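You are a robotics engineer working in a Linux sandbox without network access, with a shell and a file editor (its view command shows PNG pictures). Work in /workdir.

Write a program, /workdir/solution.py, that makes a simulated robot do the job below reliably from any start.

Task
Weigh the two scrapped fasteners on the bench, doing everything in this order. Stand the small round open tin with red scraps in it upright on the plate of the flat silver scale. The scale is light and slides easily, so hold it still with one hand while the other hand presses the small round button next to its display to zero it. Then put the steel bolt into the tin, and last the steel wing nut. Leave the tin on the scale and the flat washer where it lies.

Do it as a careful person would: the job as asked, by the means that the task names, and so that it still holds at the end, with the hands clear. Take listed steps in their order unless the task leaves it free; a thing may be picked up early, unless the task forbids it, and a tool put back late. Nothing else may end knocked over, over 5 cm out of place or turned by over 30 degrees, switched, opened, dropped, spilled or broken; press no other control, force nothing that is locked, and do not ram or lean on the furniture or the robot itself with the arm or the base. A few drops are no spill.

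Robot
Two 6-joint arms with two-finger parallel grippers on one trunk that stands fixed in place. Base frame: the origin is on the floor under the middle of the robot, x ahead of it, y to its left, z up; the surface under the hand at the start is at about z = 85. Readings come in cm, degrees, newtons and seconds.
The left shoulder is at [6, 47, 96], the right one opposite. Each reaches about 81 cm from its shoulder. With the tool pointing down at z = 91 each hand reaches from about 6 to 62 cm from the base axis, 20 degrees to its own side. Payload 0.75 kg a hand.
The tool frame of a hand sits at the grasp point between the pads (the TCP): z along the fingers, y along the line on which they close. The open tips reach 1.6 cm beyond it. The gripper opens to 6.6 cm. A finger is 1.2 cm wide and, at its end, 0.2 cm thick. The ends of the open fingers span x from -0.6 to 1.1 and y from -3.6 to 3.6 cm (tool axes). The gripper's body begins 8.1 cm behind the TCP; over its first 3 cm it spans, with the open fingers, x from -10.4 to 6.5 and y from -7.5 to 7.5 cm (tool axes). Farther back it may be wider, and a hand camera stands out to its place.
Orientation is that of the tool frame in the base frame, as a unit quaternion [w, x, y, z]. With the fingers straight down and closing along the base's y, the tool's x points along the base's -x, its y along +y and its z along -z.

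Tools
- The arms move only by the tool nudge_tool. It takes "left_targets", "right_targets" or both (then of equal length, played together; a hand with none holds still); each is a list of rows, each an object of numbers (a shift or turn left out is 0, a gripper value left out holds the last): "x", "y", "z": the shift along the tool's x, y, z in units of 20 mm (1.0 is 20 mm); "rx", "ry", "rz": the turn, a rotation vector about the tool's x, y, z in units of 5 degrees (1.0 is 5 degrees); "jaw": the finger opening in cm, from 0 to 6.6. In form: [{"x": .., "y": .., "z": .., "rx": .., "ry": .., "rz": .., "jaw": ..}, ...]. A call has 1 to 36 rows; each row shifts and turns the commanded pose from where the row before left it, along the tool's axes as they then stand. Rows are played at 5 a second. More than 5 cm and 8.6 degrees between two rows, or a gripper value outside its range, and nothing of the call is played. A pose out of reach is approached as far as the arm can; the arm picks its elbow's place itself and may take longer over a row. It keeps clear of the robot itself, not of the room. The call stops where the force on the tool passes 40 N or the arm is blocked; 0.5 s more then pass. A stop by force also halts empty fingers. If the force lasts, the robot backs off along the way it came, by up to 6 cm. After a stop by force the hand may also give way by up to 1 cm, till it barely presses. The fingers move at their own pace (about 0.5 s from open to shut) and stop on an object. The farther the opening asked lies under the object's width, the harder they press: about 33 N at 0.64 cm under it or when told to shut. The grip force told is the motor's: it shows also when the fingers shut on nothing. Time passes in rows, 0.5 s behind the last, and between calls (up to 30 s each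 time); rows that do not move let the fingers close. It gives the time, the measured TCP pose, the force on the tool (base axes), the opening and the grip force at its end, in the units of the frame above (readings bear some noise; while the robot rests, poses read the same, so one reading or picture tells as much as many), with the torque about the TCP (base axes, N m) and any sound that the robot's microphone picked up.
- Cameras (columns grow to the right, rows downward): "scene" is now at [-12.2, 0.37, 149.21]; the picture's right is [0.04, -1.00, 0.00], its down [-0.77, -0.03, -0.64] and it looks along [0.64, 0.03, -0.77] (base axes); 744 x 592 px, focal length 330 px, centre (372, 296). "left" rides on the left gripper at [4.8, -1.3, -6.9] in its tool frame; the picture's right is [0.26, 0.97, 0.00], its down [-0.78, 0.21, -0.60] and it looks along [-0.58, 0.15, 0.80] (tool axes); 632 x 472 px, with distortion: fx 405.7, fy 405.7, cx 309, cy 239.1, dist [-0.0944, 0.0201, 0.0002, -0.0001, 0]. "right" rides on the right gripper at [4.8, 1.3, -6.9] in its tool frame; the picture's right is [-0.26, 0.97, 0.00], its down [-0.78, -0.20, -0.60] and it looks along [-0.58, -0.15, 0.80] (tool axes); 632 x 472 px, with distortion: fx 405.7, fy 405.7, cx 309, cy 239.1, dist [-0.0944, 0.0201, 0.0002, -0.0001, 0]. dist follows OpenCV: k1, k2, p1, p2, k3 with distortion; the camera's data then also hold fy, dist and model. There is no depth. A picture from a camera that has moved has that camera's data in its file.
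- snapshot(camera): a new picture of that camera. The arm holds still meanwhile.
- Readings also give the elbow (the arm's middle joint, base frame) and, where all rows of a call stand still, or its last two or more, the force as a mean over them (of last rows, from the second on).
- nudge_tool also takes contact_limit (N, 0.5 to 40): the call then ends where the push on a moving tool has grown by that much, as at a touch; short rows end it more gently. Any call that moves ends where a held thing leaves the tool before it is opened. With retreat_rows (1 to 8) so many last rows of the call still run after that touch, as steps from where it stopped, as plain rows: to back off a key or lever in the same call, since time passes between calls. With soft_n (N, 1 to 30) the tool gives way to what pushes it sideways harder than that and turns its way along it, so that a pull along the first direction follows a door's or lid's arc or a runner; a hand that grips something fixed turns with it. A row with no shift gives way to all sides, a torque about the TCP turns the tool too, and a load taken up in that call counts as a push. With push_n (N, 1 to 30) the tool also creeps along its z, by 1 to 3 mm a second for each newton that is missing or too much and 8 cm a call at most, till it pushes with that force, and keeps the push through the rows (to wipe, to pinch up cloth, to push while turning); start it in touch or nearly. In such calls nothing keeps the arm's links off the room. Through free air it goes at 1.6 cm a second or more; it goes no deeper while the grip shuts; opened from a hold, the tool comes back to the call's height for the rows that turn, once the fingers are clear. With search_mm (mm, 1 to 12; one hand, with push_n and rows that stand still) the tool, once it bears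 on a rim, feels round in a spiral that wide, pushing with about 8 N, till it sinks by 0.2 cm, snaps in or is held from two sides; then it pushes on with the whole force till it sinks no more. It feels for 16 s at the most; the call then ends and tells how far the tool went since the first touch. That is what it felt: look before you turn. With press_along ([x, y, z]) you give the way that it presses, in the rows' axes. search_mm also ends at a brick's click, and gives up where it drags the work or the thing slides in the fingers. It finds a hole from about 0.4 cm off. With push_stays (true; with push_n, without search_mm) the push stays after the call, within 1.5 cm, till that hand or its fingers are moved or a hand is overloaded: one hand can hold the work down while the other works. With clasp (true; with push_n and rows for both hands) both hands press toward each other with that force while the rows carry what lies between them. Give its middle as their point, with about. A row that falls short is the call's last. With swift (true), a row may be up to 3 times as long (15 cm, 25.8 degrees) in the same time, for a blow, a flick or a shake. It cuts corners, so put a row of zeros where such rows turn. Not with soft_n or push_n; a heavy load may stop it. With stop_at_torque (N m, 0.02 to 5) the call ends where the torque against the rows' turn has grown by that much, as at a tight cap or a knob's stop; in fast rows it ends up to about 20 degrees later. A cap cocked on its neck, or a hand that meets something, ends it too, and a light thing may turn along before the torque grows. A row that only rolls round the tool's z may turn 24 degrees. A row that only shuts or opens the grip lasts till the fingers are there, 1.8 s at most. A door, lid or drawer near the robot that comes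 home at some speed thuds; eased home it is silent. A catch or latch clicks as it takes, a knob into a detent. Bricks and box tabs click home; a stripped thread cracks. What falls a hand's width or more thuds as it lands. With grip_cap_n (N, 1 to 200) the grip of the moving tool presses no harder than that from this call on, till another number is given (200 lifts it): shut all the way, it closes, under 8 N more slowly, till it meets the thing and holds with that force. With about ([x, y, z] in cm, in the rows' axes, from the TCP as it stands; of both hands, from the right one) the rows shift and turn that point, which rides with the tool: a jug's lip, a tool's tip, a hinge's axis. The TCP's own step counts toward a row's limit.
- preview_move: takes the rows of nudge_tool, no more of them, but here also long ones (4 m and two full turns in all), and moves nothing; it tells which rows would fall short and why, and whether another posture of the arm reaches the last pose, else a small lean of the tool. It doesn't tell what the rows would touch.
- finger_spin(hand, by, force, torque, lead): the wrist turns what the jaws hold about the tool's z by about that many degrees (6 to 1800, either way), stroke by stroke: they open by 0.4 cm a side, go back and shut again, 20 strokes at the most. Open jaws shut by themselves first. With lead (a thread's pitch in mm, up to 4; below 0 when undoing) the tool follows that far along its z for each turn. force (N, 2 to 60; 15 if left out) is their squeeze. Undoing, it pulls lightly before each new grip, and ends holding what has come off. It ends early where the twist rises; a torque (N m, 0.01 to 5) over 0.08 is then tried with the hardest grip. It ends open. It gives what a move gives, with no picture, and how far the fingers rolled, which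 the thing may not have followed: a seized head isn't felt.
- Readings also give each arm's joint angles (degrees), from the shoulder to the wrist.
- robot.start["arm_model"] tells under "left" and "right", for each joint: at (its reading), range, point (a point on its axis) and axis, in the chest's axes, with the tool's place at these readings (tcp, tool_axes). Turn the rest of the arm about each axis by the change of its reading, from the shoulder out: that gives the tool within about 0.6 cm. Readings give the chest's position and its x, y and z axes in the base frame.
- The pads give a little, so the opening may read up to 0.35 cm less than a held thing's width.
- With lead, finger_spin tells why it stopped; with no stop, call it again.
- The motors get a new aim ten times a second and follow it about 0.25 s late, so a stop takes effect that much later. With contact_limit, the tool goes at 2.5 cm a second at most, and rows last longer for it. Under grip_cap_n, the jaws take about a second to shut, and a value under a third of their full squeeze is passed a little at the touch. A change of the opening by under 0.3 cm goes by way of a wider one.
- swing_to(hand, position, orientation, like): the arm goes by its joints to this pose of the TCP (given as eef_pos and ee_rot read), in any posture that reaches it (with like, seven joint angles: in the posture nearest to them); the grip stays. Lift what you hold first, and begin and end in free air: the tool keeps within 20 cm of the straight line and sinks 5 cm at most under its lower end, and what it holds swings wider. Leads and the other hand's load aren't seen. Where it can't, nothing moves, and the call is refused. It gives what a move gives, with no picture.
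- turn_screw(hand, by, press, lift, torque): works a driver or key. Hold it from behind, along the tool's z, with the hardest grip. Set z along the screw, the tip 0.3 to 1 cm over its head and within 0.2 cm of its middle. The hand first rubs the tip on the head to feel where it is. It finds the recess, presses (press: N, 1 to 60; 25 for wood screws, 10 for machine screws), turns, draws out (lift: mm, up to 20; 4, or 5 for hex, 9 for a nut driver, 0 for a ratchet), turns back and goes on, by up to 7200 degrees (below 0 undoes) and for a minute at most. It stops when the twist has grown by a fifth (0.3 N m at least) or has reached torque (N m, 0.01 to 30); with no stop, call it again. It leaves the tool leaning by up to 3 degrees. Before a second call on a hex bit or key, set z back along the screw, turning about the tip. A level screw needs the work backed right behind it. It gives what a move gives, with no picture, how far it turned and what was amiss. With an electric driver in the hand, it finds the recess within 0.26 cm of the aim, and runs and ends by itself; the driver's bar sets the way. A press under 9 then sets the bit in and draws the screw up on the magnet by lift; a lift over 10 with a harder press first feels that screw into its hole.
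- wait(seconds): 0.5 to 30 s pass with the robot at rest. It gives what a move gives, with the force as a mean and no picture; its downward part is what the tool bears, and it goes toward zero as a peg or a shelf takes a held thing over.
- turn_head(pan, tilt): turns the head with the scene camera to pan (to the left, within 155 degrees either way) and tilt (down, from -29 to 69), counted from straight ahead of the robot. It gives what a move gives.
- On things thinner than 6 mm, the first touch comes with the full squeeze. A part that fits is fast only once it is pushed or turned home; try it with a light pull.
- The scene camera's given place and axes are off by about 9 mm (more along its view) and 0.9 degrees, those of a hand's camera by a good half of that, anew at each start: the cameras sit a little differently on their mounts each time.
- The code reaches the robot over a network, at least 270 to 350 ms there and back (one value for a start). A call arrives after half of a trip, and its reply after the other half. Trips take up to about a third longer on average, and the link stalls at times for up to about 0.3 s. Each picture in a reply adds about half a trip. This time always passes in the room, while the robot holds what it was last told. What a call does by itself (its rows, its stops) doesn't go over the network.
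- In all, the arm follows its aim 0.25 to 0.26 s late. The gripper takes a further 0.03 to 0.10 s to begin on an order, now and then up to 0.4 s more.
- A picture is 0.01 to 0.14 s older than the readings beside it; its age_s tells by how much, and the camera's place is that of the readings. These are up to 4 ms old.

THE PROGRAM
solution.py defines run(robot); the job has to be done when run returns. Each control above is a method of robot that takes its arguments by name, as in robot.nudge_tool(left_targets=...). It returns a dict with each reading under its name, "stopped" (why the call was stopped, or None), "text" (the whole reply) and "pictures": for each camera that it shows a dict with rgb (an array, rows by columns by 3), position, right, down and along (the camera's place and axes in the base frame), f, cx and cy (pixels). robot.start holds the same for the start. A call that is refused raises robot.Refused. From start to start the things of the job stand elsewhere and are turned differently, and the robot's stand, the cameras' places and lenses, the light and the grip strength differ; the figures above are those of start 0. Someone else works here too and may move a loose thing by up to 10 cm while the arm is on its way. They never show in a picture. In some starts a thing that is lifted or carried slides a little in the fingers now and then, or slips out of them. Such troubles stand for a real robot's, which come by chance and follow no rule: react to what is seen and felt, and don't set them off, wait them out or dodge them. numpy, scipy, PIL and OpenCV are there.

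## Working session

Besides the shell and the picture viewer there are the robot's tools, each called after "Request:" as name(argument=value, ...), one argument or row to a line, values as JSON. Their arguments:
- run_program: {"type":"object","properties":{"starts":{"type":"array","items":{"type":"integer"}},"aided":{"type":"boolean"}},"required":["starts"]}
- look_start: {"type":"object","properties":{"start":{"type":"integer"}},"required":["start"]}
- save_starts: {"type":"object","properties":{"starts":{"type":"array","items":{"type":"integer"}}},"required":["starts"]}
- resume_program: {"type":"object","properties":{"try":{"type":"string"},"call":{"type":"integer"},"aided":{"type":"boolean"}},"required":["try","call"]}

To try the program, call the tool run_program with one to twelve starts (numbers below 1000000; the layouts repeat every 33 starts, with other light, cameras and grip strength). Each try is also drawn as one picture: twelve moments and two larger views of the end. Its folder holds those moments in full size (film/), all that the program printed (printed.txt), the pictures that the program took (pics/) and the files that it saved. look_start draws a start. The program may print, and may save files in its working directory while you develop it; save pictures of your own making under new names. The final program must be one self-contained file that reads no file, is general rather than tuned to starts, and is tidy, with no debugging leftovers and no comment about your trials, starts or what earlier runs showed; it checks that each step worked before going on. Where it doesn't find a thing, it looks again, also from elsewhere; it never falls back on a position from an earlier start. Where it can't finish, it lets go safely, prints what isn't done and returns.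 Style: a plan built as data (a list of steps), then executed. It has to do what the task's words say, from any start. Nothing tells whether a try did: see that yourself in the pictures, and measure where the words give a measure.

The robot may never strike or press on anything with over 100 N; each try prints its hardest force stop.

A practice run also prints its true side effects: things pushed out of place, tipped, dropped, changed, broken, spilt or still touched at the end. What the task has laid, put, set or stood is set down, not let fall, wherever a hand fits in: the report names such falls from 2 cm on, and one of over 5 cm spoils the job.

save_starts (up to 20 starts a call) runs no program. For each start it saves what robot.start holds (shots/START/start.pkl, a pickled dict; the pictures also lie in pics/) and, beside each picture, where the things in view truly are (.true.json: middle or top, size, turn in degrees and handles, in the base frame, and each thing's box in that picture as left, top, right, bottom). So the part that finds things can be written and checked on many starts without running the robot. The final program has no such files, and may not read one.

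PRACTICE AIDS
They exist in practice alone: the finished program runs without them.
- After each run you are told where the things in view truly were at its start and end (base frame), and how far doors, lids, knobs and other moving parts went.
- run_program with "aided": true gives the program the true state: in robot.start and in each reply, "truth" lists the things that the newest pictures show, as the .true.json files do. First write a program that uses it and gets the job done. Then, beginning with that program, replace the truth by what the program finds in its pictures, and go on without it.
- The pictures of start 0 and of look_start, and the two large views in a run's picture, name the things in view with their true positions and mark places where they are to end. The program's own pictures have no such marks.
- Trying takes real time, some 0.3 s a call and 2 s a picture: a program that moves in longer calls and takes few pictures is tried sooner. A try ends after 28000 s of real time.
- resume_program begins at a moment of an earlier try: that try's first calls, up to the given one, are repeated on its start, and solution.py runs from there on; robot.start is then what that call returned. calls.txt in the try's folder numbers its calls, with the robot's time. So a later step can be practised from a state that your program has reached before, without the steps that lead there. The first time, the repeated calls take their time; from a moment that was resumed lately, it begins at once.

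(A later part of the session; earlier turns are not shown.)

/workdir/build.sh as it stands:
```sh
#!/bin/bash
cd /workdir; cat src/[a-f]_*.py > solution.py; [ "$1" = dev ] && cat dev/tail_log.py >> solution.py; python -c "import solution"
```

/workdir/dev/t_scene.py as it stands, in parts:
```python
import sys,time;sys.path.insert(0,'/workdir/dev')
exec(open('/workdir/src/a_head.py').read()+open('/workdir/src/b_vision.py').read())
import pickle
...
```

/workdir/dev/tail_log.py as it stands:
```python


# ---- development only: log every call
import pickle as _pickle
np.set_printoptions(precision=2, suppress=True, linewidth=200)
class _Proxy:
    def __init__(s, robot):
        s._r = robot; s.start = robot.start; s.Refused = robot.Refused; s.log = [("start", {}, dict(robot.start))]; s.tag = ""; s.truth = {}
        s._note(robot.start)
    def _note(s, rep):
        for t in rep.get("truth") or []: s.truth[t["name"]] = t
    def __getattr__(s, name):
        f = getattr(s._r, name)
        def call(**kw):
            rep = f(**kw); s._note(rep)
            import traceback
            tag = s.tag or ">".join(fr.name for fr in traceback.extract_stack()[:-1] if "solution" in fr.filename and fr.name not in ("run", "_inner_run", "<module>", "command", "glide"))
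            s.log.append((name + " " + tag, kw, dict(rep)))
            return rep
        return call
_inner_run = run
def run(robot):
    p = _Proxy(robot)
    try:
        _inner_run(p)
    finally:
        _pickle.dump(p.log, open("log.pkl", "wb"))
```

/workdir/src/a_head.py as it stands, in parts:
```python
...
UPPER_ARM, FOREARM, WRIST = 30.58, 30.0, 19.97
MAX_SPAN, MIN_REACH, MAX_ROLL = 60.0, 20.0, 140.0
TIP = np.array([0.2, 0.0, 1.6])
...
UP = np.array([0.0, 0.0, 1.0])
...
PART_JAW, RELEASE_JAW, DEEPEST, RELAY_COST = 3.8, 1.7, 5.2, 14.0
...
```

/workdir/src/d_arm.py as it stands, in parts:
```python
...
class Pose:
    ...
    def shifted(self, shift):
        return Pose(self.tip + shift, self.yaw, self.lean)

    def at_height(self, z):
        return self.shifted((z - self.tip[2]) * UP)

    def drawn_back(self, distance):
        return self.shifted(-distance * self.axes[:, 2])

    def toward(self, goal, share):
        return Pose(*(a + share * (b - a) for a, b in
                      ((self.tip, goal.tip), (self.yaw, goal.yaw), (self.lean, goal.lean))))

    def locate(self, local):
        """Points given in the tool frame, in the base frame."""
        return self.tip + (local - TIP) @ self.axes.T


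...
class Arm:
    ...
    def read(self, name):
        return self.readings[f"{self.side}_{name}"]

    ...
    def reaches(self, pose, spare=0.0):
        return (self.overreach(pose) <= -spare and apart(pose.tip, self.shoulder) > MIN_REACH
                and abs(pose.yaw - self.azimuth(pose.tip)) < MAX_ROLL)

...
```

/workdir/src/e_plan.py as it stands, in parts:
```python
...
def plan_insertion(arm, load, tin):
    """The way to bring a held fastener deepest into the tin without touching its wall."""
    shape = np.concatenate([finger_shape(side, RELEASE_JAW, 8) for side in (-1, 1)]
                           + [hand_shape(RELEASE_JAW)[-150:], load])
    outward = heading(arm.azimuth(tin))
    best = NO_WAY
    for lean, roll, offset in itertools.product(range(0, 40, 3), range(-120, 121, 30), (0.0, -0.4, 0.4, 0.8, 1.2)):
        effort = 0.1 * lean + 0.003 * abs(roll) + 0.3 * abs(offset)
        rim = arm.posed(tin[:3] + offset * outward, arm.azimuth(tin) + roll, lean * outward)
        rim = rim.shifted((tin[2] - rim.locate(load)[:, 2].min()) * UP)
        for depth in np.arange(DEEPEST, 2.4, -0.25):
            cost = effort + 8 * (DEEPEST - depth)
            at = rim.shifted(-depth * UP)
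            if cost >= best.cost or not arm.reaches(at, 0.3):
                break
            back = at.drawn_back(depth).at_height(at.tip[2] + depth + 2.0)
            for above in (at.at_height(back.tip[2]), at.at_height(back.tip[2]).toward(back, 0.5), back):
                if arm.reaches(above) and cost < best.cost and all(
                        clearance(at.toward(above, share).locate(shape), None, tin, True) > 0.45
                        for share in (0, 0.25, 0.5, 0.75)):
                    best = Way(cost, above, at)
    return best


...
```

```bash
cd /workdir; python - <<'EOF'
p='/workdir/src/e_plan.py';s=open(p).read()
s=s.replace('''        rim = rim.shifted((tin[2] - rim.locate(load)[:, 2].min()) * UP)
        for depth in np.arange(DEEPEST, 2.4, -0.25):
            cost = effort + 8 * (DEEPEST - depth)
            at = rim.shifted(-depth * UP)
            if cost >= best.cost or not arm.reaches(at, 0.3):
                break
            back = at.drawn_back(depth).at_height(at.tip[2] + depth + 2.0)
            for above in (at.at_height(back.tip[2]), at.at_height(back.tip[2]).toward(back, 0.5), back):
                if arm.reaches(above) and cost < best.cost and all(
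''','''        hanging = tin[2] - rim.locate(load)[:, 2].min()
        for depth in np.arange(DEEPEST - 0.5 * hanging, 1.9, -0.25):
            cost = effort + 8 * (DEEPEST - depth)
            at = rim.shifted(-depth * UP)
            if cost >= best.cost or not arm.reaches(at, 0.2):
                break
            for slant in (0.0, 0.5, 1.0):
                above = at.drawn_back(slant * (depth + hanging)).at_height(tin[2] + hanging + 2.0)
                if cost < best.cost and arm.reaches(above) and all(
''')
open(p,'w').write(s)
p='/workdir/src/a_head.py';s=open(p).read()
s=s.replace("MAX_ROLL = 60.0,","MAX_ROLL = 60.2,")
open(p,'w').write(s)
EOF
./build.sh; python dev/t_plan.py | cut -d'|' -f2- | paste - - | cut -c1-150; ./build.sh dev
cat > dev/an.py <<'EOF'
import sys,pickle,numpy as np
from scipy.spatial.transform import Rotation as Rot
np.set_printoptions(precision=1,suppress=True,linewidth=200)
run=sys.argv[1];lo=int(sys.argv[2]) if len(sys.argv)>2 else 0;hi=int(sys.argv[3]) if len(sys.argv)>3 else 9999
L=pickle.load(open(f'/workdir/runs/{run}/log.pkl','rb'))
for k,(tag,kw,r) in enumerate(L):
    if not lo<=k<=hi:continue
    tag=tag.replace('nudge_tool ','').replace('>travel>move','>tr');tag='>'.join(tag.split('>')[-3:])
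    h='left' if 'left_targets' in kw else 'right' if 'right_targets' in kw else None
    if h:
        R=Rot.from_quat(np.roll(r[h+'_ee_rot'],-1)).as_matrix();tip=r[h+'_eef_pos']+R@[.2,0,1.6]
        print(k,tag[-34:],h[0],len(kw[h+'_targets']),tip,'F',np.round(r[h+'_contact_force']).astype(int),'g%.2f'%r[h+'_finger_gap'],(r['stopped'] or '')[:60],r.get('heard') or '',*[x[:30] for x in r if 'reach' in x])
    else:
        print(k,tag[-34:],kw.get('camera',''),*['%s%s%s'%(t['name'][:5],t['centre'],' t%s'%t['tilt'] if t.get('tilt') else '') for t in r.get('truth') or [] if t['name'] in('scrap tin','bolt','wing nut','check scale')] if kw.get('camera') else '')
EOF
```

```text
 r g0/0 in 0 z88.8 | r g0/0 in 0 z88.8 1.0s	 r g0/0 in 12 z89.9 | r g0/0 in 14 z89.6 2.6s
 r g0/0 in 0 z88.8 | r g0/0 in 0 z88.8 1.0s	 r g0/0 in 9 z89.1 | r g0/0 in 12 z89.0 1.9s
 r RELAY g0/0 in 0 z88.8 | r RELAY g0/0 in 0 z88.8 1.5s	 r g0/0 in 23 z90.4 | r g0/0 in 23 z90.5 2.6s
 r g0/0 in 12 z89.9 | r g0/0 in 15 z89.6 2.2s	 r g0/0 in 27 z91.0 | r g0/0 in 27 z90.5 3.2s
 r g0/0 in 2 z88.9 | r g0/0 in 2 z88.9 1.1s	 r g0/0 in 0 z88.8 | r g0/0 in 0 z88.8 1.1s
 r g0/0 in 0 z88.8 | r g0/0 in 0 z88.8 1.0s	 r RELAY g0/0 in 0 z88.8 | l g24/15 in 2 z88.9 1.5s
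 l g4/2 in 9 z89.2 | l g0/0 in 12 z89.0 1.0s	 r g0/0 in 6 z89.0 | r g0/0 in 9 z89.0 1.3s
 l g0/0 in 6 z89.0 | r g0/0 in 18 z89.6 2.1s	 r g0/0 in 24 z90.4 | r g23/28 in 24 z90.4 3.8s
 l g0/0 in 12 z89.6 | l g23/12 in 12 z89.0 2.0s	 r g0/0 in 30 z91.1 | r g0/0 in 30 z90.8 3.3s
 r g0/0 in 0 z88.8 | r g0/0 in 0 z88.8 1.0s	 r g0/0 in 15 z90.0 | r g0/0 in 15 z89.6 3.1s
 r RELAY g0/0 in 0 z88.8 | r RELAY g20/12 in 0 z88.8 1.4s	 r g0/0 in 15 z90.0 | r g0/0 in 15 z89.6 2.2s
 r RELAY g0/0 in 0 z88.8 | r RELAY g0/0 in 0 z88.8 1.2s	 l g16/10 in 2 z88.9 0.5s
 l g0/0 in 0 z88.8 | l g4/6 in 0 z88.9 0.7s	 l g8/4 in 18 z90.1 | r RELAY g0/0 in 18 z89.6 1.9s
 r g0/0 in 21 z90.4 | r g3/3 in 21 z89.9 3.0s	 r g0/0 in 9 z89.1 | r g0/0 in 9 z89.0 2.1s
 r g0/0 in 15 z90.0 | r g4/6 in 15 z89.6 2.2s	 r g0/0 in 14 z90.0 | r g0/0 in 18 z89.6 2.7s
 r RELAY g0/0 in 0 z88.8 | r RELAY g0/0 in 0 z88.8 0.8s	 r g0/0 in 12 z89.6 | r g0/0 in 12 z89.0 2.5s
 r g0/0 in 0 z88.8 | r g0/0 in 0 z88.8 1.5s	
```

Request:
run_program(
  starts=[41],
  aided=true,
)

```text
start 41: the program ran to its end; ended at 669 s after 418 calls; force stops 0; side effects: none; picture: runs/008_start41/film.png
truly, at the start (base frame, cm): scrap tin middle [28.8, 31.1, 88.5], turned 160.0 degrees; check scale pan top [33.7, 2.7, 86.8], turned -58.0 degrees; check scale middle [32.2, 1.8, 85.9], turned -58.0 degrees; check scale tare button middle [27.8, -7.4, 86.9], slid to -0.0 (shut 0.0, open 0.2); bolt middle [29.9, -30.9, 85.9], turned 30.0 degrees; wing nut middle [49.8, -21.5, 86.0], turned 50.0 degrees; washer middle [21.3, 20.0, 85.1], turned -90.0 degrees; used post cap middle [27.6, 29.4, 86.0], turned 160.0 degrees; used post cap middle [28.8, 31.1, 86.0], turned 160.0 degrees; used post cap middle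 [30.0, 32.8, 86.0], turned 160.0 degrees; right bench drawer middle [37.9, 5.0, 71.9], slid to 0.0 (shut 0.0, open 38.0)
truly, at the end (base frame, cm): scrap tin middle [33.9, 2.2, 90.3], turned 158.0 degrees; check scale middle [32.2, 1.8, 85.9], turned -59.0 degrees; check scale tare button middle [27.7, -7.4, 86.9], slid to -0.0 (shut 0.0, open 0.2); bolt middle [33.7, 2.0, 89.2], turned 59.0 degrees; wing nut middle [35.2, 0.6, 87.7], turned -94.0 degrees; washer middle [21.3, 20.0, 85.1], turned -90.0 degrees; dark tray middle [61.5, 48.0, 87.5], turned -89.0 degrees
truly, parts that move: check scale tare button slides from 0 (shut) to 2 (open) mm: -0 at the start, -0 to 2 on the way, -0 at the end; right bench drawer slides from 0 (shut) to 380 (open) mm: 0 at the start, 0 to 0 on the way, 0 at the end; lane dial turns from -135 (shut) to 135 (open) degrees: -135 at the start, -135 to -135 on the way, -135 at the end; direction dial turns from -40 (shut) to 40 (open) degrees: 40 at the start, 40 to 40 on the way, 40 at the end; START key slides from 0 (shut) to 5 (open) mm: -0 at the start, -0 to -0 on the way, -0 at the end; STOP key slides from 0 (shut) to 5 (open) mm: -0 at the start, -0 to -0 on the way, -0 at the end; clamp dial turns from -40 (shut) to 40 (open) degrees: -40 at the start, -40 to -40 on the way, -40 at the end; main switch of the conveyor turns from -40 (shut) to 40 (open) degrees: -40 at the start, -40 to -40 on the way, -40 at the end
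Trying to stand the tin on the scale: the tin isn't where it was seen
Done: stand the tin on the scale
Trying to hold the scale and zero it: the display doesn't show zero
Trying to hold the scale and zero it: the display doesn't show zero
Trying to hold the scale and zero it: the display doesn't show zero
Done: hold the scale and zero it
Trying to put the bolt into the tin: the bolt met something on its way into the tin
Trying to put the bolt into the tin: the bolt met something on its way into the tin
Done: put the bolt into the tin
Trying to put the wing nut into the tin: the wing nut met something on its way into the tin
Done: put the wing nut into the tin
Done: leave the tin on the scale with the hands clear
```

```bash
cd /workdir; python dev/an.py 008_start41 0 100 | cut -c1-170
```

```text
0 start 
1 survey>park>tr l 12 [ 25.3  49.8 107.7] F [11  2  6] g6.60  
2 survey>park>tr r 14 [ 25.1 -49.9 107.9] F [ 8 -1  8] g6.60  
3 n_head stand_tin>survey>scene_view 
4 apshot stand_tin>survey>scene_view scene scrap[28.8, 31.1, 88.5] check[32.2, 1.8, 85.9] bolt[29.9, -30.9, 85.9] wing [49.8, -21.5, 86.0]
5 ready>sight_scale>tr l 14 [ 21.3   9.4 103.5] F [-6 14 -8] g6.60  
6 ready>sight_scale>tr l 6 [ 20.5  -5.9 102.1] F [ -7  28 -11] g6.60  
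7 ready>sight_scale>look left scrap[28.8, 31.1, 88.5] check[32.2, 1.8, 85.9] bolt[29.9, -30.9, 85.9] wing [49.8, -21.5, 86.0]
8 stand_tin>carry_tin>tr l 13 [ 25.2  31.8 102.2] F [10 -9  4] g6.60  
9 carry_tin>sight_tin>look left scrap[28.8, 31.1, 88.5] check[32.2, 1.8, 85.9] bolt[29.9, -30.9, 85.9] wing [49.8, -21.5, 86.0]
10 stand_tin>carry_tin>set_jaw l 1 [ 25.2  32.1 102.1] F [ 8 -7  1] g3.40  
11 stand_tin>carry_tin>tr l 5 [25.2 29.8 97.3] F [1 1 7] g3.40  
12 stand_tin>carry_tin>tr l 1 [25.5 29.4 94.8] F [1 0 6] g3.40  
13 carry_tin>sight_tin>look left scrap[28.8, 31.1, 88.5] check[32.2, 1.8, 85.9] bolt[29.9, -30.9, 85.9] wing [49.8, -21.5, 86.0]
14 recover>park>tr l 1 [25.3 29.6 95.5] F [ 0  2 -8] g3.40  
15 recover>park>tr l 1 [25.5 29.1 96.6] F [  1  -1 -10] g3.40  
16 recover>park>tr l 10 [ 25.5  50.1 108.7] F [ -8  -1 -10] g3.40  
17 recover>park>tr l 1 [ 25.2  51.2 108.2] F [ 1 -1  4] g3.40  
18 recover>park>set_jaw l 1 [ 25.2  51.2 108.1] F [-1 -1 -2] g6.60  
19 apshot stand_tin>survey>scene_view scene scrap[28.8, 31.1, 88.5] check[32.2, 1.8, 85.9] bolt[29.9, -30.9, 85.9] wing [49.8, -21.5, 86.0]
20 stand_tin>carry_tin>tr l 7 [ 24.3  34.1 101.4] F [-3  3  2] g6.60  
21 stand_tin>carry_tin>tr l 1 [ 24.9  33.  101.1] F [-8  7 -6] g6.60  
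22 carry_tin>sight_tin>look left scrap[28.8, 31.1, 88.5] check[32.2, 1.8, 85.9] bolt[29.9, -30.9, 85.9] wing [49.8, -21.5, 86.0]
23 stand_tin>carry_tin>set_jaw l 1 [ 25.   32.9 101.1] F [-9  5 -7] g3.40  
24 stand_tin>carry_tin>tr l 5 [25.8 29.3 96.8] F [1 1 7] g3.40  
25 stand_tin>carry_tin>tr l 1 [25.5 29.4 94.8] F [0 1 7] g3.40  
26 carry_tin>sight_tin>look left scrap[28.8, 31.1, 88.5] check[32.2, 1.8, 85.9] bolt[29.9, -30.9, 85.9] wing [49.8, -21.5, 86.0]
27 stand_tin>carry_tin>move l 1 [25.8 29.4 92.9] F [ 0 -1  7] g3.40  
28 stand_tin>carry_tin>lower l 4 [25.8 29.4 89.1] F [ 0 -1  8] g3.40  
29 carry_tin>grip>set_jaw l 1 [25.9 29.4 89. ] F [ 2 -1 10] g0.34  
30 stand_tin>carry_tin>move l 4 [25.4 29.6 91.9] F [  2  -1 -11] g0.34  
31 stand_tin>carry_tin>move l 2 [25.8 29.3 93.1] F [  2  -2 -11] g0.34  
32 stand_tin>carry_tin>move l 9 [25.5 12.8 93.5] F [-6 14 -4] g0.34  
33 stand_tin>carry_tin>move l 7 [29.8  0.7 92.7] F [-10  23  -6] g0.34  
34 hot stand_tin>carry_tin>scene_view scene scrap[33.3, 2.4, 92.5] t1 check[32.2, 1.8, 85.9] bolt[29.9, -30.9, 85.9] wing [49.8, -21.5, 86.0]
35 carry_tin>set_down>move l 1 [30.4  0.7 92.3] F [ 1 -4  5] g0.34  
36 carry_tin>set_down>move l 1 [30.3  1.  91.4] F [ 3 -7  4] g0.34  
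37 carry_tin>set_down>touch_down l 6 [30.3  0.9 90.6] F [  6 -15  15] g0.34  
38 carry_tin>set_down>touch_down l 6 [30.4  0.9 90.6] F [  6 -16  16] g0.34  
39 set_down>let_go>set_jaw l 1 [30.3  0.9 90.4] F [ 3 -4  6] g3.43  
40 survey>park>tr l 3 [30.  1. 95.] F [-6 14 -6] g3.43  
41 survey>park>tr l 1 [30.1  0.7 95.6] F [-3  4 -8] g3.43  
42 survey>park>tr l 1 [30.4  0.7 96.1] F [  5 -12  -3] g3.43  
43 survey>park>tr l 14 [ 26.9  39.4 106. ] F [10 -3  6] g3.43  
44 survey>park>tr l 4 [ 25.2  51.  108.1] F [-2  0 -9] g3.43  
45 survey>park>set_jaw l 1 [ 25.2  51.2 108.2] F [-2 -1 -9] g6.60  
46 apshot stand_tin>survey>scene_view scene scrap[33.7, 2.6, 90.3] check[32.2, 1.8, 85.9] bolt[29.9, -30.9, 85.9] wing [49.8, -21.5, 86.0]
47 stand_tin>survey>scene_view scene scrap[33.7, 2.6, 90.3] check[32.2, 1.8, 85.9] bolt[29.9, -30.9, 85.9] wing [49.8, -21.5, 86.0]
48 zero_scale>sight_scale>tr r 14 [ 20.4  -9.4 102.1] F [ -6 -15  -7] g6.60  
49 zero_scale>sight_scale>tr r 2 [ 20.4  -6.  101.7] F [ -6 -18  -8] g6.60  
50 apshot zero_scale>sight_scale>look right scrap[33.7, 2.6, 90.3] check[32.2, 1.8, 85.9] bolt[29.9, -30.9, 85.9] wing [49.8, -21.5, 86.0]
51 zero_scale>park>tr r 14 [ 25.4 -46.8 107.1] F [ 0  0 -9] g6.60  
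52 zero_scale>park>tr r 2 [ 25.  -50.7 108.3] F [ -6   2 -10] g6.60  
53 zero_scale>sight_scale>tr l 14 [ 21.6  11.1 101.1] F [-5 14 -7] g6.60  
54 zero_scale>sight_scale>tr l 6 [ 21.5  -4.6 100.6] F [ -7  26 -10] g6.60  
55 apshot zero_scale>sight_scale>look left scrap[33.7, 2.6, 90.3] check[32.2, 1.8, 85.9] bolt[29.9, -30.9, 85.9] wing [49.8, -21.5, 86.0]
56 zero_scale>touch_scale>set_jaw l 1 [ 21.5  -4.7 100.6] F [0 0 4] g0.00  
57 zero_scale>touch_scale>tr l 3 [22.1  2.3 95.4] F [  4 -17   1] g0.00  
58 zero_scale>touch_scale>tr l 2 [22.4  3.  91.9] F [ 2 -8  2] g0.00  
59 zero_scale>touch_scale>tr l 1 [22.3  2.8 91.5] F [0 1 5] g0.00  
60 apshot zero_scale>touch_scale>look left scrap[33.7, 2.6, 90.3] check[32.2, 1.8, 85.9] bolt[29.9, -30.9, 85.9] wing [49.8, -21.5, 86.0]
61 zero_scale>touch_scale>move l 3 [22.4  2.4 87.6] F [0 2 4] g0.00  
62 zero_scale>touch_scale>touch_down l 6 [22.5  2.1 86.5] F [ 0 -2 15] g0.00  
63 zero_scale>touch_scale>touch_down l 6 [22.5  2.1 86.5] F [ 0  0 14] g0.00  
64 zero_scale>touch_scale>set_jaw r 1 [ 25.1 -50.9 108.6] F [1 0 2] g0.00  
65 zero_scale>touch_scale>tr r 14 [ 28.2 -11.8  96.3] F [-10 -12  -2] g0.00  
66 zero_scale>touch_scale>tr r 2 [28.6 -7.6 96.2] F [-10 -13  -3] g0.00  
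67 zero_scale>touch_scale>tr r 2 [29.  -7.2 91.9] F [2 3 6] g0.00  
68 apshot zero_scale>touch_scale>look right scrap[33.7, 2.6, 90.3] check[32.2, 1.8, 85.9] bolt[29.9, -30.9, 85.9] wing [49.8, -21.5, 86.0]
69 zero_scale>touch_scale>move r 3 [28.2 -7.5 87.8] F [3 2 6] g0.00  
70 zero_scale>touch_scale>move r 1 [27.9 -7.5 87.5] F [-3 -4  3] g0.00  
71 zero_scale>touch_scale>touch_down r 6 [27.8 -7.4 86.5] F [ 4  1 13] g0.00  click
72 zero_scale>move r 2 [27.3 -7.8 88.9] F [  0  -2 -10] g0.00  
73 zero_scale>move r 1 [27.6 -7.4 91.6] F [  0  -2 -10] g0.00  
74 wait zero_scale 
75 zero_scale>park>tr r 2 [27.6 -7.2 96.7] F [ 0 -1 -8] g0.00  
76 zero_scale>park>tr r 14 [ 25.6 -47.2 107.2] F [  2   0 -10] g0.00  
77 zero_scale>park>tr r 2 [ 25.1 -50.7 108.2] F [ 2  2 -9] g0.00  
78 zero_scale>park>set_jaw r 1 [ 25.1 -50.8 108.2] F [ 3  1 -6] g6.60  
79 zero_scale>park>tr l 4 [22.1  2.4 93.6] F [ 1  0 -8] g0.00  
80 zero_scale>park>tr l 1 [22.2  1.9 96.6] F [-1 -1 -9] g0.00  
81 zero_scale>park>tr l 14 [ 25.6  41.5 106.2] F [ 2 -1 -8] g0.00  
82 zero_scale>park>tr l 4 [ 24.9  50.7 108.6] F [ -8  -2 -10] g0.00  
83 zero_scale>park>set_jaw l 1 [ 24.8  50.9 108.6] F [ -8  -3 -10] g6.60  
84 look_at_display>sight_scale>tr r 14 [ 21.8 -11.4 101.7] F [ -6 -16  -6] g6.60  
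85 look_at_display>sight_scale>tr r 3 [ 21.9  -4.4 102.7] F [ -7 -19  -9] g6.60  
86 look_at_display>sight_scale>look right scrap[33.7, 2.6, 90.3] check[32.2, 1.8, 85.9] bolt[29.9, -30.9, 85.9] wing [49.8, -21.5, 86.0]
87 recover>park>tr r 14 [ 25.5 -43.9 107.3] F [8 1 0] g6.60  
88 recover>park>tr r 3 [ 25.  -50.8 108. ] F [-3  2 -9] g6.60  
89 stand_tin>survey>scene_view scene scrap[33.7, 2.6, 90.3] check[32.2, 1.8, 85.9] bolt[29.9, -30.9, 85.9] wing [49.8, -21.5, 86.0]
90 zero_scale>sight_scale>tr r 14 [ 22.1 -11.8 101.7] F [ -5 -15  -8] g6.60  
91 zero_scale>sight_scale>tr r 3 [ 22.1  -4.5 102.5] F [ -6 -18  -8] g6.60  
92 apshot zero_scale>sight_scale>look right scrap[33.7, 2.6, 90.3] check[32.2, 1.8, 85.9] bolt[29.9, -30.9, 85.9] wing [49.8, -21.5, 86.0]
93 zero_scale>park>tr r 14 [ 25.6 -43.8 107.5] F [8 2 1] g6.60  
94 zero_scale>park>tr r 3 [ 24.9 -50.9 108. ] F [ -3   1 -11] g6.60  
95 zero_scale>sight_scale>tr l 14 [ 21.5  11.2 101.5] F [-5 13 -5] g6.60  
96 zero_scale>sight_scale>tr l 6 [ 21.5  -4.9 101.1] F [ -7  27 -10] g6.60  
97 apshot zero_scale>sight_scale>look left scrap[33.7, 2.6, 90.3] check[32.2, 1.8, 85.9] bolt[29.9, -30.9, 85.9] wing [49.8, -21.5, 86.0]
98 zero_scale>touch_scale>set_jaw l 1 [ 21.4  -5.1 101.2] F [-5 18 -6] g0.00  
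99 zero_scale>touch_scale>tr l 4 [22.5  2.4 95.4] F [  5 -17   1] g0.00  
100 zero_scale>touch_scale>tr l 2 [22.5  2.9 92. ] F [ 2 -7  3] g0.00  
```

```bash
cd /workdir && ls && wc -l src/*.py && cat src/a_head.py src/b_vision.py
```

```text
build.sh
dev
pics
runs
shots
solution.py
src
start0
summ.py
   88 src/a_head.py
  175 src/b_vision.py
  110 src/c_parts.py
  288 src/d_arm.py
  116 src/e_plan.py
  383 src/f_job.py
 1160 total
"""Weigh a bolt and a wing nut in a tin on a bench scale, with two arms.

The scene camera finds the things roughly and the hand cameras place them
exactly. Each hand camera is calibrated on its own fingertips, and each arm on
the level top of the scale. Lengths are in cm and angles in degrees.
"""
import itertools
from collections import namedtuple

import cv2
import numpy as np
from scipy.ndimage import map_coordinates
from scipy.optimize import least_squares
from scipy.spatial.transform import Rotation

# The bench and the things. A place is (x, y, z, yaw); the scale's own x runs from its
# display to its far end, and its origin is the middle of its top.
BENCH = 85.0
PLATE = BENCH + 1.8
BENCH_MIDDLE, BENCH_HALF = (43.0, 3.0), (27.0, 65.0)
SCALE_HALF = np.array([11.0, 8.5])
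PAN = (1.8, 0.0, 0.0)
DISPLAY, DISPLAY_HALF = (-8.6, 0.0, 0.0), (1.21, 3.0)
BUTTON = (-8.6, -5.5, 0.3)
HOLD_SPOT = (-8.4, 5.8, 0.0)
TIN_RADIUS = 4.4
TIN_HEIGHT = 7.0
PART_HEIGHT = 0.8
SAFE_HEIGHT = PLATE + TIN_HEIGHT + 3.2

# The arms, and the hand in its tool frame.
UPPER_ARM, FOREARM, WRIST = 30.58, 30.0, 19.97
MAX_SPAN, MIN_REACH, MAX_ROLL = 60.2, 20.0, 140.0
TIP = np.array([0.2, 0.0, 1.6])
WIDE_OPEN = 6.6
DOWN = np.diag([-1.0, 1.0, -1.0])
UP = np.array([0.0, 0.0, 1.0])

# How things are handled.
PINCH_JAW, PINCH_DEPTH, TIN_TAPER, MAX_TIN_LEAN = 3.4, 2.4, 4.0, 30
PART_JAW, RELEASE_JAW, DEEPEST, RELAY_COST = 3.8, 1.7, 5.2, 14.0
HEAD_POSES = [(0, 55), (20, 62), (-20, 48)]
ATTEMPTS = 5


class StepFailed(Exception):
    """An attempt did not work out; the step may be tried again."""


def turn(vector):
    """The rotation matrix of a rotation vector."""
    return Rotation.from_rotvec(vector, degrees=True).as_matrix()


def rotation_vector(matrix):
    return Rotation.from_matrix(matrix).as_rotvec(degrees=True)


def heading(angle):
    """The level unit vector at this angle from the x axis."""
    return np.array([np.cos(np.radians(angle)), np.sin(np.radians(angle)), 0.0])


def bearing(vector):
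    return np.degrees(np.arctan2(vector[1], vector[0]))


def wrap(angle, period=360.0):
    return (angle + period / 2) % period - period / 2


def apart(a, b):
    """The level distance between two points."""
    return float(np.hypot(a[0] - b[0], a[1] - b[1]))


def on_thing(place, local):
    """Points given in a thing's own frame, in the base frame."""
    return place[:3] + np.asarray(local) @ turn(place[3] * UP).T


def scale_gap(scale, points):
    """The level distance of points from the scale's edge, negative on the scale."""
    local = ((np.asarray(points)[..., :3] - scale[:3]) @ turn(scale[3] * UP))[..., :2]
    beyond = np.abs(local) - SCALE_HALF
    return np.linalg.norm(np.maximum(beyond, 0), axis=-1) + np.minimum(beyond.max(-1), 0)


# ---------------------------------------------------------------- pictures

def camera_axes(picture):
    axes = np.array([picture["right"], picture["down"], picture["along"]], float).T
    return Rotation.from_matrix(axes).as_matrix()


def blur(image, sigma):
    return cv2.GaussianBlur(image.astype(np.float32), (0, 0), sigma)


def masked_blur(image, mask, sigma):
    return blur(np.where(mask, image, 0), sigma) / (blur(mask, sigma) + 1e-6)


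def disc(radius):
    size = 2 * max(1, int(round(radius))) + 1
    return cv2.getStructuringElement(cv2.MORPH_ELLIPSE, (size, size))


def morph(mask, operation, radius):
    return cv2.morphologyEx(mask.astype(np.uint8), operation, disc(radius)) > 0


def read_off(image, pixels, outside=np.nan):
    return map_coordinates(image, [pixels[..., 1], pixels[..., 0]], order=1, cval=outside)


def level_grid(middle, half, step):
    """Points on a level plane, indexed by x and then y."""
    xs, ys = (m + step * np.arange(-int(h / step), int(h / step) + 1) for m, h in zip(middle, half))
    return np.stack(np.meshgrid(xs, ys, [middle[2]], indexing="ij"), -1)[:, :, 0]


class View:
    """A picture with its camera's pose.

    Its channels are log brightness and two log colour ratios, which shadows hardly
    change: tint is high on steel and low on the greenish bench and display, and red
    is high inside the tin.
    """

    def __init__(self, picture):
        self.axes, self.eye = camera_axes(picture), np.array(picture["position"], float)
        self.focal = np.array([picture["f"], picture.get("fy", picture["f"])])
        self.centre = np.array([picture["cx"], picture["cy"]])
        self.k1, self.k2 = picture.get("dist", (0.0, 0.0))[:2]
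        self.grey = picture["rgb"].astype(np.float32).mean(2)
        red, green, blue = np.moveaxis(np.log(blur(picture["rgb"], 1.0) + 10), 2, 0)
        self.channels = {"light": np.log(blur(self.grey, 0.6) + 10),
                         "tint": (red + blue) / 2 - green, "red": red - green}
        self.hidden = np.zeros(self.grey.shape, np.float32)
        self.tool = None

    def hide(self, pixels, margin):
        """Mark the convex hull of these pixels as covered."""
        hull = cv2.convexHull(np.clip(pixels, -5000, 5000).astype(np.int32))
        cv2.fillConvexPoly(self.hidden, hull, 1.0)
        cv2.polylines(self.hidden, [hull], True, 1.0, 2 * margin)

    def project(self, points, axes=None, eye=None):
        local = (points - (self.eye if eye is None else eye)) @ (self.axes if axes is None else axes)
        flat = local[..., :2] / np.maximum(local[..., 2:], 0.5)
        r2 = np.minimum((flat ** 2).sum(-1, keepdims=True), 1.5)
        return flat * (1 + self.k1 * r2 + self.k2 * r2 ** 2) * self.focal + self.centre

    def sample(self, channel, points):
        """A channel's values at points in the room; NaN where they can't be seen."""
        pixels = self.project(points)
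        values = read_off(self.channels[channel], pixels)
        return np.where(read_off(self.hidden, pixels, 1.0) > 0, np.nan, values)

    def pixel_size(self, point):
        return np.linalg.norm(point[:3] - self.eye) / self.focal[0]


# A stretch of a thing's outline: the channel falls by about `contrast` going outward.
Edge = namedtuple("Edge", "points normals channel contrast")
Outline = namedtuple("Outline", "edges grain")
Sighting = namedtuple("Sighting", "place tilt spread support")


def round_edge(middle, radius, count, channel, contrast):
    normals = np.array([heading(a) for a in np.arange(count) * 360 / count])
    return Edge(middle + radius * normals, normals, channel, contrast)


def box_edge(middle, half, corner, spacing, channel, contrast):
    points, normals = [], []
    for axis, sign in itertools.product((0, 1), (-1, 1)):
        normal, along, run = sign * np.eye(3)[axis], np.eye(3)[1 - axis], half[1 - axis] - corner
        for offset in np.linspace(-run, run, int(2 * run / spacing) + 2):
            points.append(middle + half[axis] * normal + offset * along)
            normals.append(normal)
    return Edge(np.array(points), np.array(normals), channel, contrast)


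ORIGIN = np.zeros(3)
SCALE_OUTLINE = Outline([box_edge(-0.12 * UP, SCALE_HALF, 2.1, 0.9, "tint", 0.025),
                         box_edge(DISPLAY, DISPLAY_HALF, 0.3, 0.45, "tint", -0.04),
                         round_edge(BUTTON - 0.1 * UP, 0.9, 14, "light", -0.35)], 0.65)
TIN_OUTLINE = Outline([round_edge(ORIGIN, TIN_RADIUS, 60, "red", 0.05)], 0.65)
BOLT_OUTLINE = Outline([box_edge(ORIGIN, (2.85, 0.37), 0.2, 0.15, "tint", 0.03)], 0.3)
NUT_OUTLINE = Outline([round_edge(ORIGIN, 0.38, 14, "light", -0.8), round_edge(ORIGIN, 0.66, 14, "tint", 0.025)], 0.16)


def search(view, outline, middle, half, yaws):
    """The level place within `half` of `middle` where most of the outline shows."""
    step = outline.grain / 2
    pad = int(max(np.linalg.norm(edge.points, axis=1).max() for edge in outline.edges) / step) + 4
    grid = level_grid(middle, np.add(half, pad * step), step)
    rows, columns = np.array(grid.shape[:2]) - 2 * pad
    maps = [(view.sample(edge.channel, grid) / edge.contrast).astype(np.float32) for edge in outline.edges]
    best = (-np.inf, None)
    for yaw in yaws:
        votes = np.zeros((rows, columns), np.float32)
        for edge, image in zip(outline.edges, maps):
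            inner, outer = (np.rint((edge.points / step + d * edge.normals) @ turn(yaw * UP).T).astype(int) + pad
                            for d in (-2, 2))
            for (i, j, _), (k, m, _) in zip(inner, outer):
                fall = image[i:i + rows, j:j + columns] - image[k:k + rows, m:m + columns]
                votes += np.clip(cv2.patchNaNs(fall, 0), -1, 1)
        i, j = np.unravel_index(blur(votes, 1.0).argmax(), votes.shape)
        if votes[i, j] > best[0]:
            best = (votes[i, j], np.r_[grid[i + pad, j + pad], yaw])
    return best[1]


def trace(view, edge, axes, origin, reach):
    """Near an edge's expected place, the sight lines to where it shows (NaN where it doesn't)."""
    step = view.pixel_size(origin) / 2
    offsets = step * np.arange(-int(reach / step) - 4, int(reach / step) + 5)
    sideways = np.cross(UP, edge.normals)
    line = edge.points[:, None] + offsets[:, None] * edge.normals[:, None]
    profile = np.mean([view.sample(edge.channel, origin + (line + d * sideways[:, None]) @ axes.T)
                       for d in (-0.12, 0.0, 0.12)], 0) / edge.contrast
    fall = np.nan_to_num(profile[:, :-8] - profile[:, 8:], nan=-1)
    rays = origin + line[np.arange(len(line)), fall.argmax(1) + 4] @ axes.T - view.eye
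    rays[fall.max(1) < 0.35] = np.nan
    return rays


def fit(view, outline, guess, height_doubt=0.05, tilt_doubt=0.2):
    """Lay an outline exactly on the picture, starting from a level place."""
    points = np.concatenate([edge.points for edge in outline.edges])
    normals = np.concatenate([edge.normals for edge in outline.edges])
    pixel = view.pixel_size(guess)

    def axes_of(state):
        return turn([state[4], state[5], 0]) @ turn(state[3] * UP)

    def misses(state, rays, seen):
        eye, rays = (view.eye - state[:3]) @ axes_of(state), rays[seen] @ axes_of(state)
        hits = eye + rays * ((points[seen, 2] - eye[2]) / rays[:, 2])[:, None]
        return ((hits - points[seen]) * normals[seen]).sum(1) / pixel

    state = start = np.r_[guess, 0.0, 0.0]
    doubt = np.array([3.0, 3.0, height_doubt, 20.0, tilt_doubt, tilt_doubt])
    for reach in np.maximum(outline.grain * np.array([1.8, 1.2, 0.75, 0.45]), 3 * pixel):
        rays = np.concatenate([trace(view, edge, axes_of(state), state[:3], reach) for edge in outline.edges])
        seen = np.isfinite(rays[:, 0])
        for _ in range(3):
            weights = 0.5 / np.sqrt(1 + (3 * misses(state, rays, seen) * pixel / reach) ** 2)
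            result = least_squares(lambda s: np.r_[misses(s, rays, seen) * weights, (s - start) / doubt], state)
            state = result.x
    found = (np.abs(misses(state, rays, seen)) < max(1.5, 0.12 / pixel)).sum()
    in_view = np.isfinite(view.sample("light", state[:3] + points @ axes_of(state).T)).sum()
    support = found / max(in_view, min(40, 0.5 * len(points)))
    return Sighting(state[:4], state[4:], np.linalg.inv(result.jac.T @ result.jac), support)


def find(view, outline, middle, half, yaws=(0,), **doubts):
    return fit(view, outline, search(view, outline, middle, half, yaws), **doubts)
```

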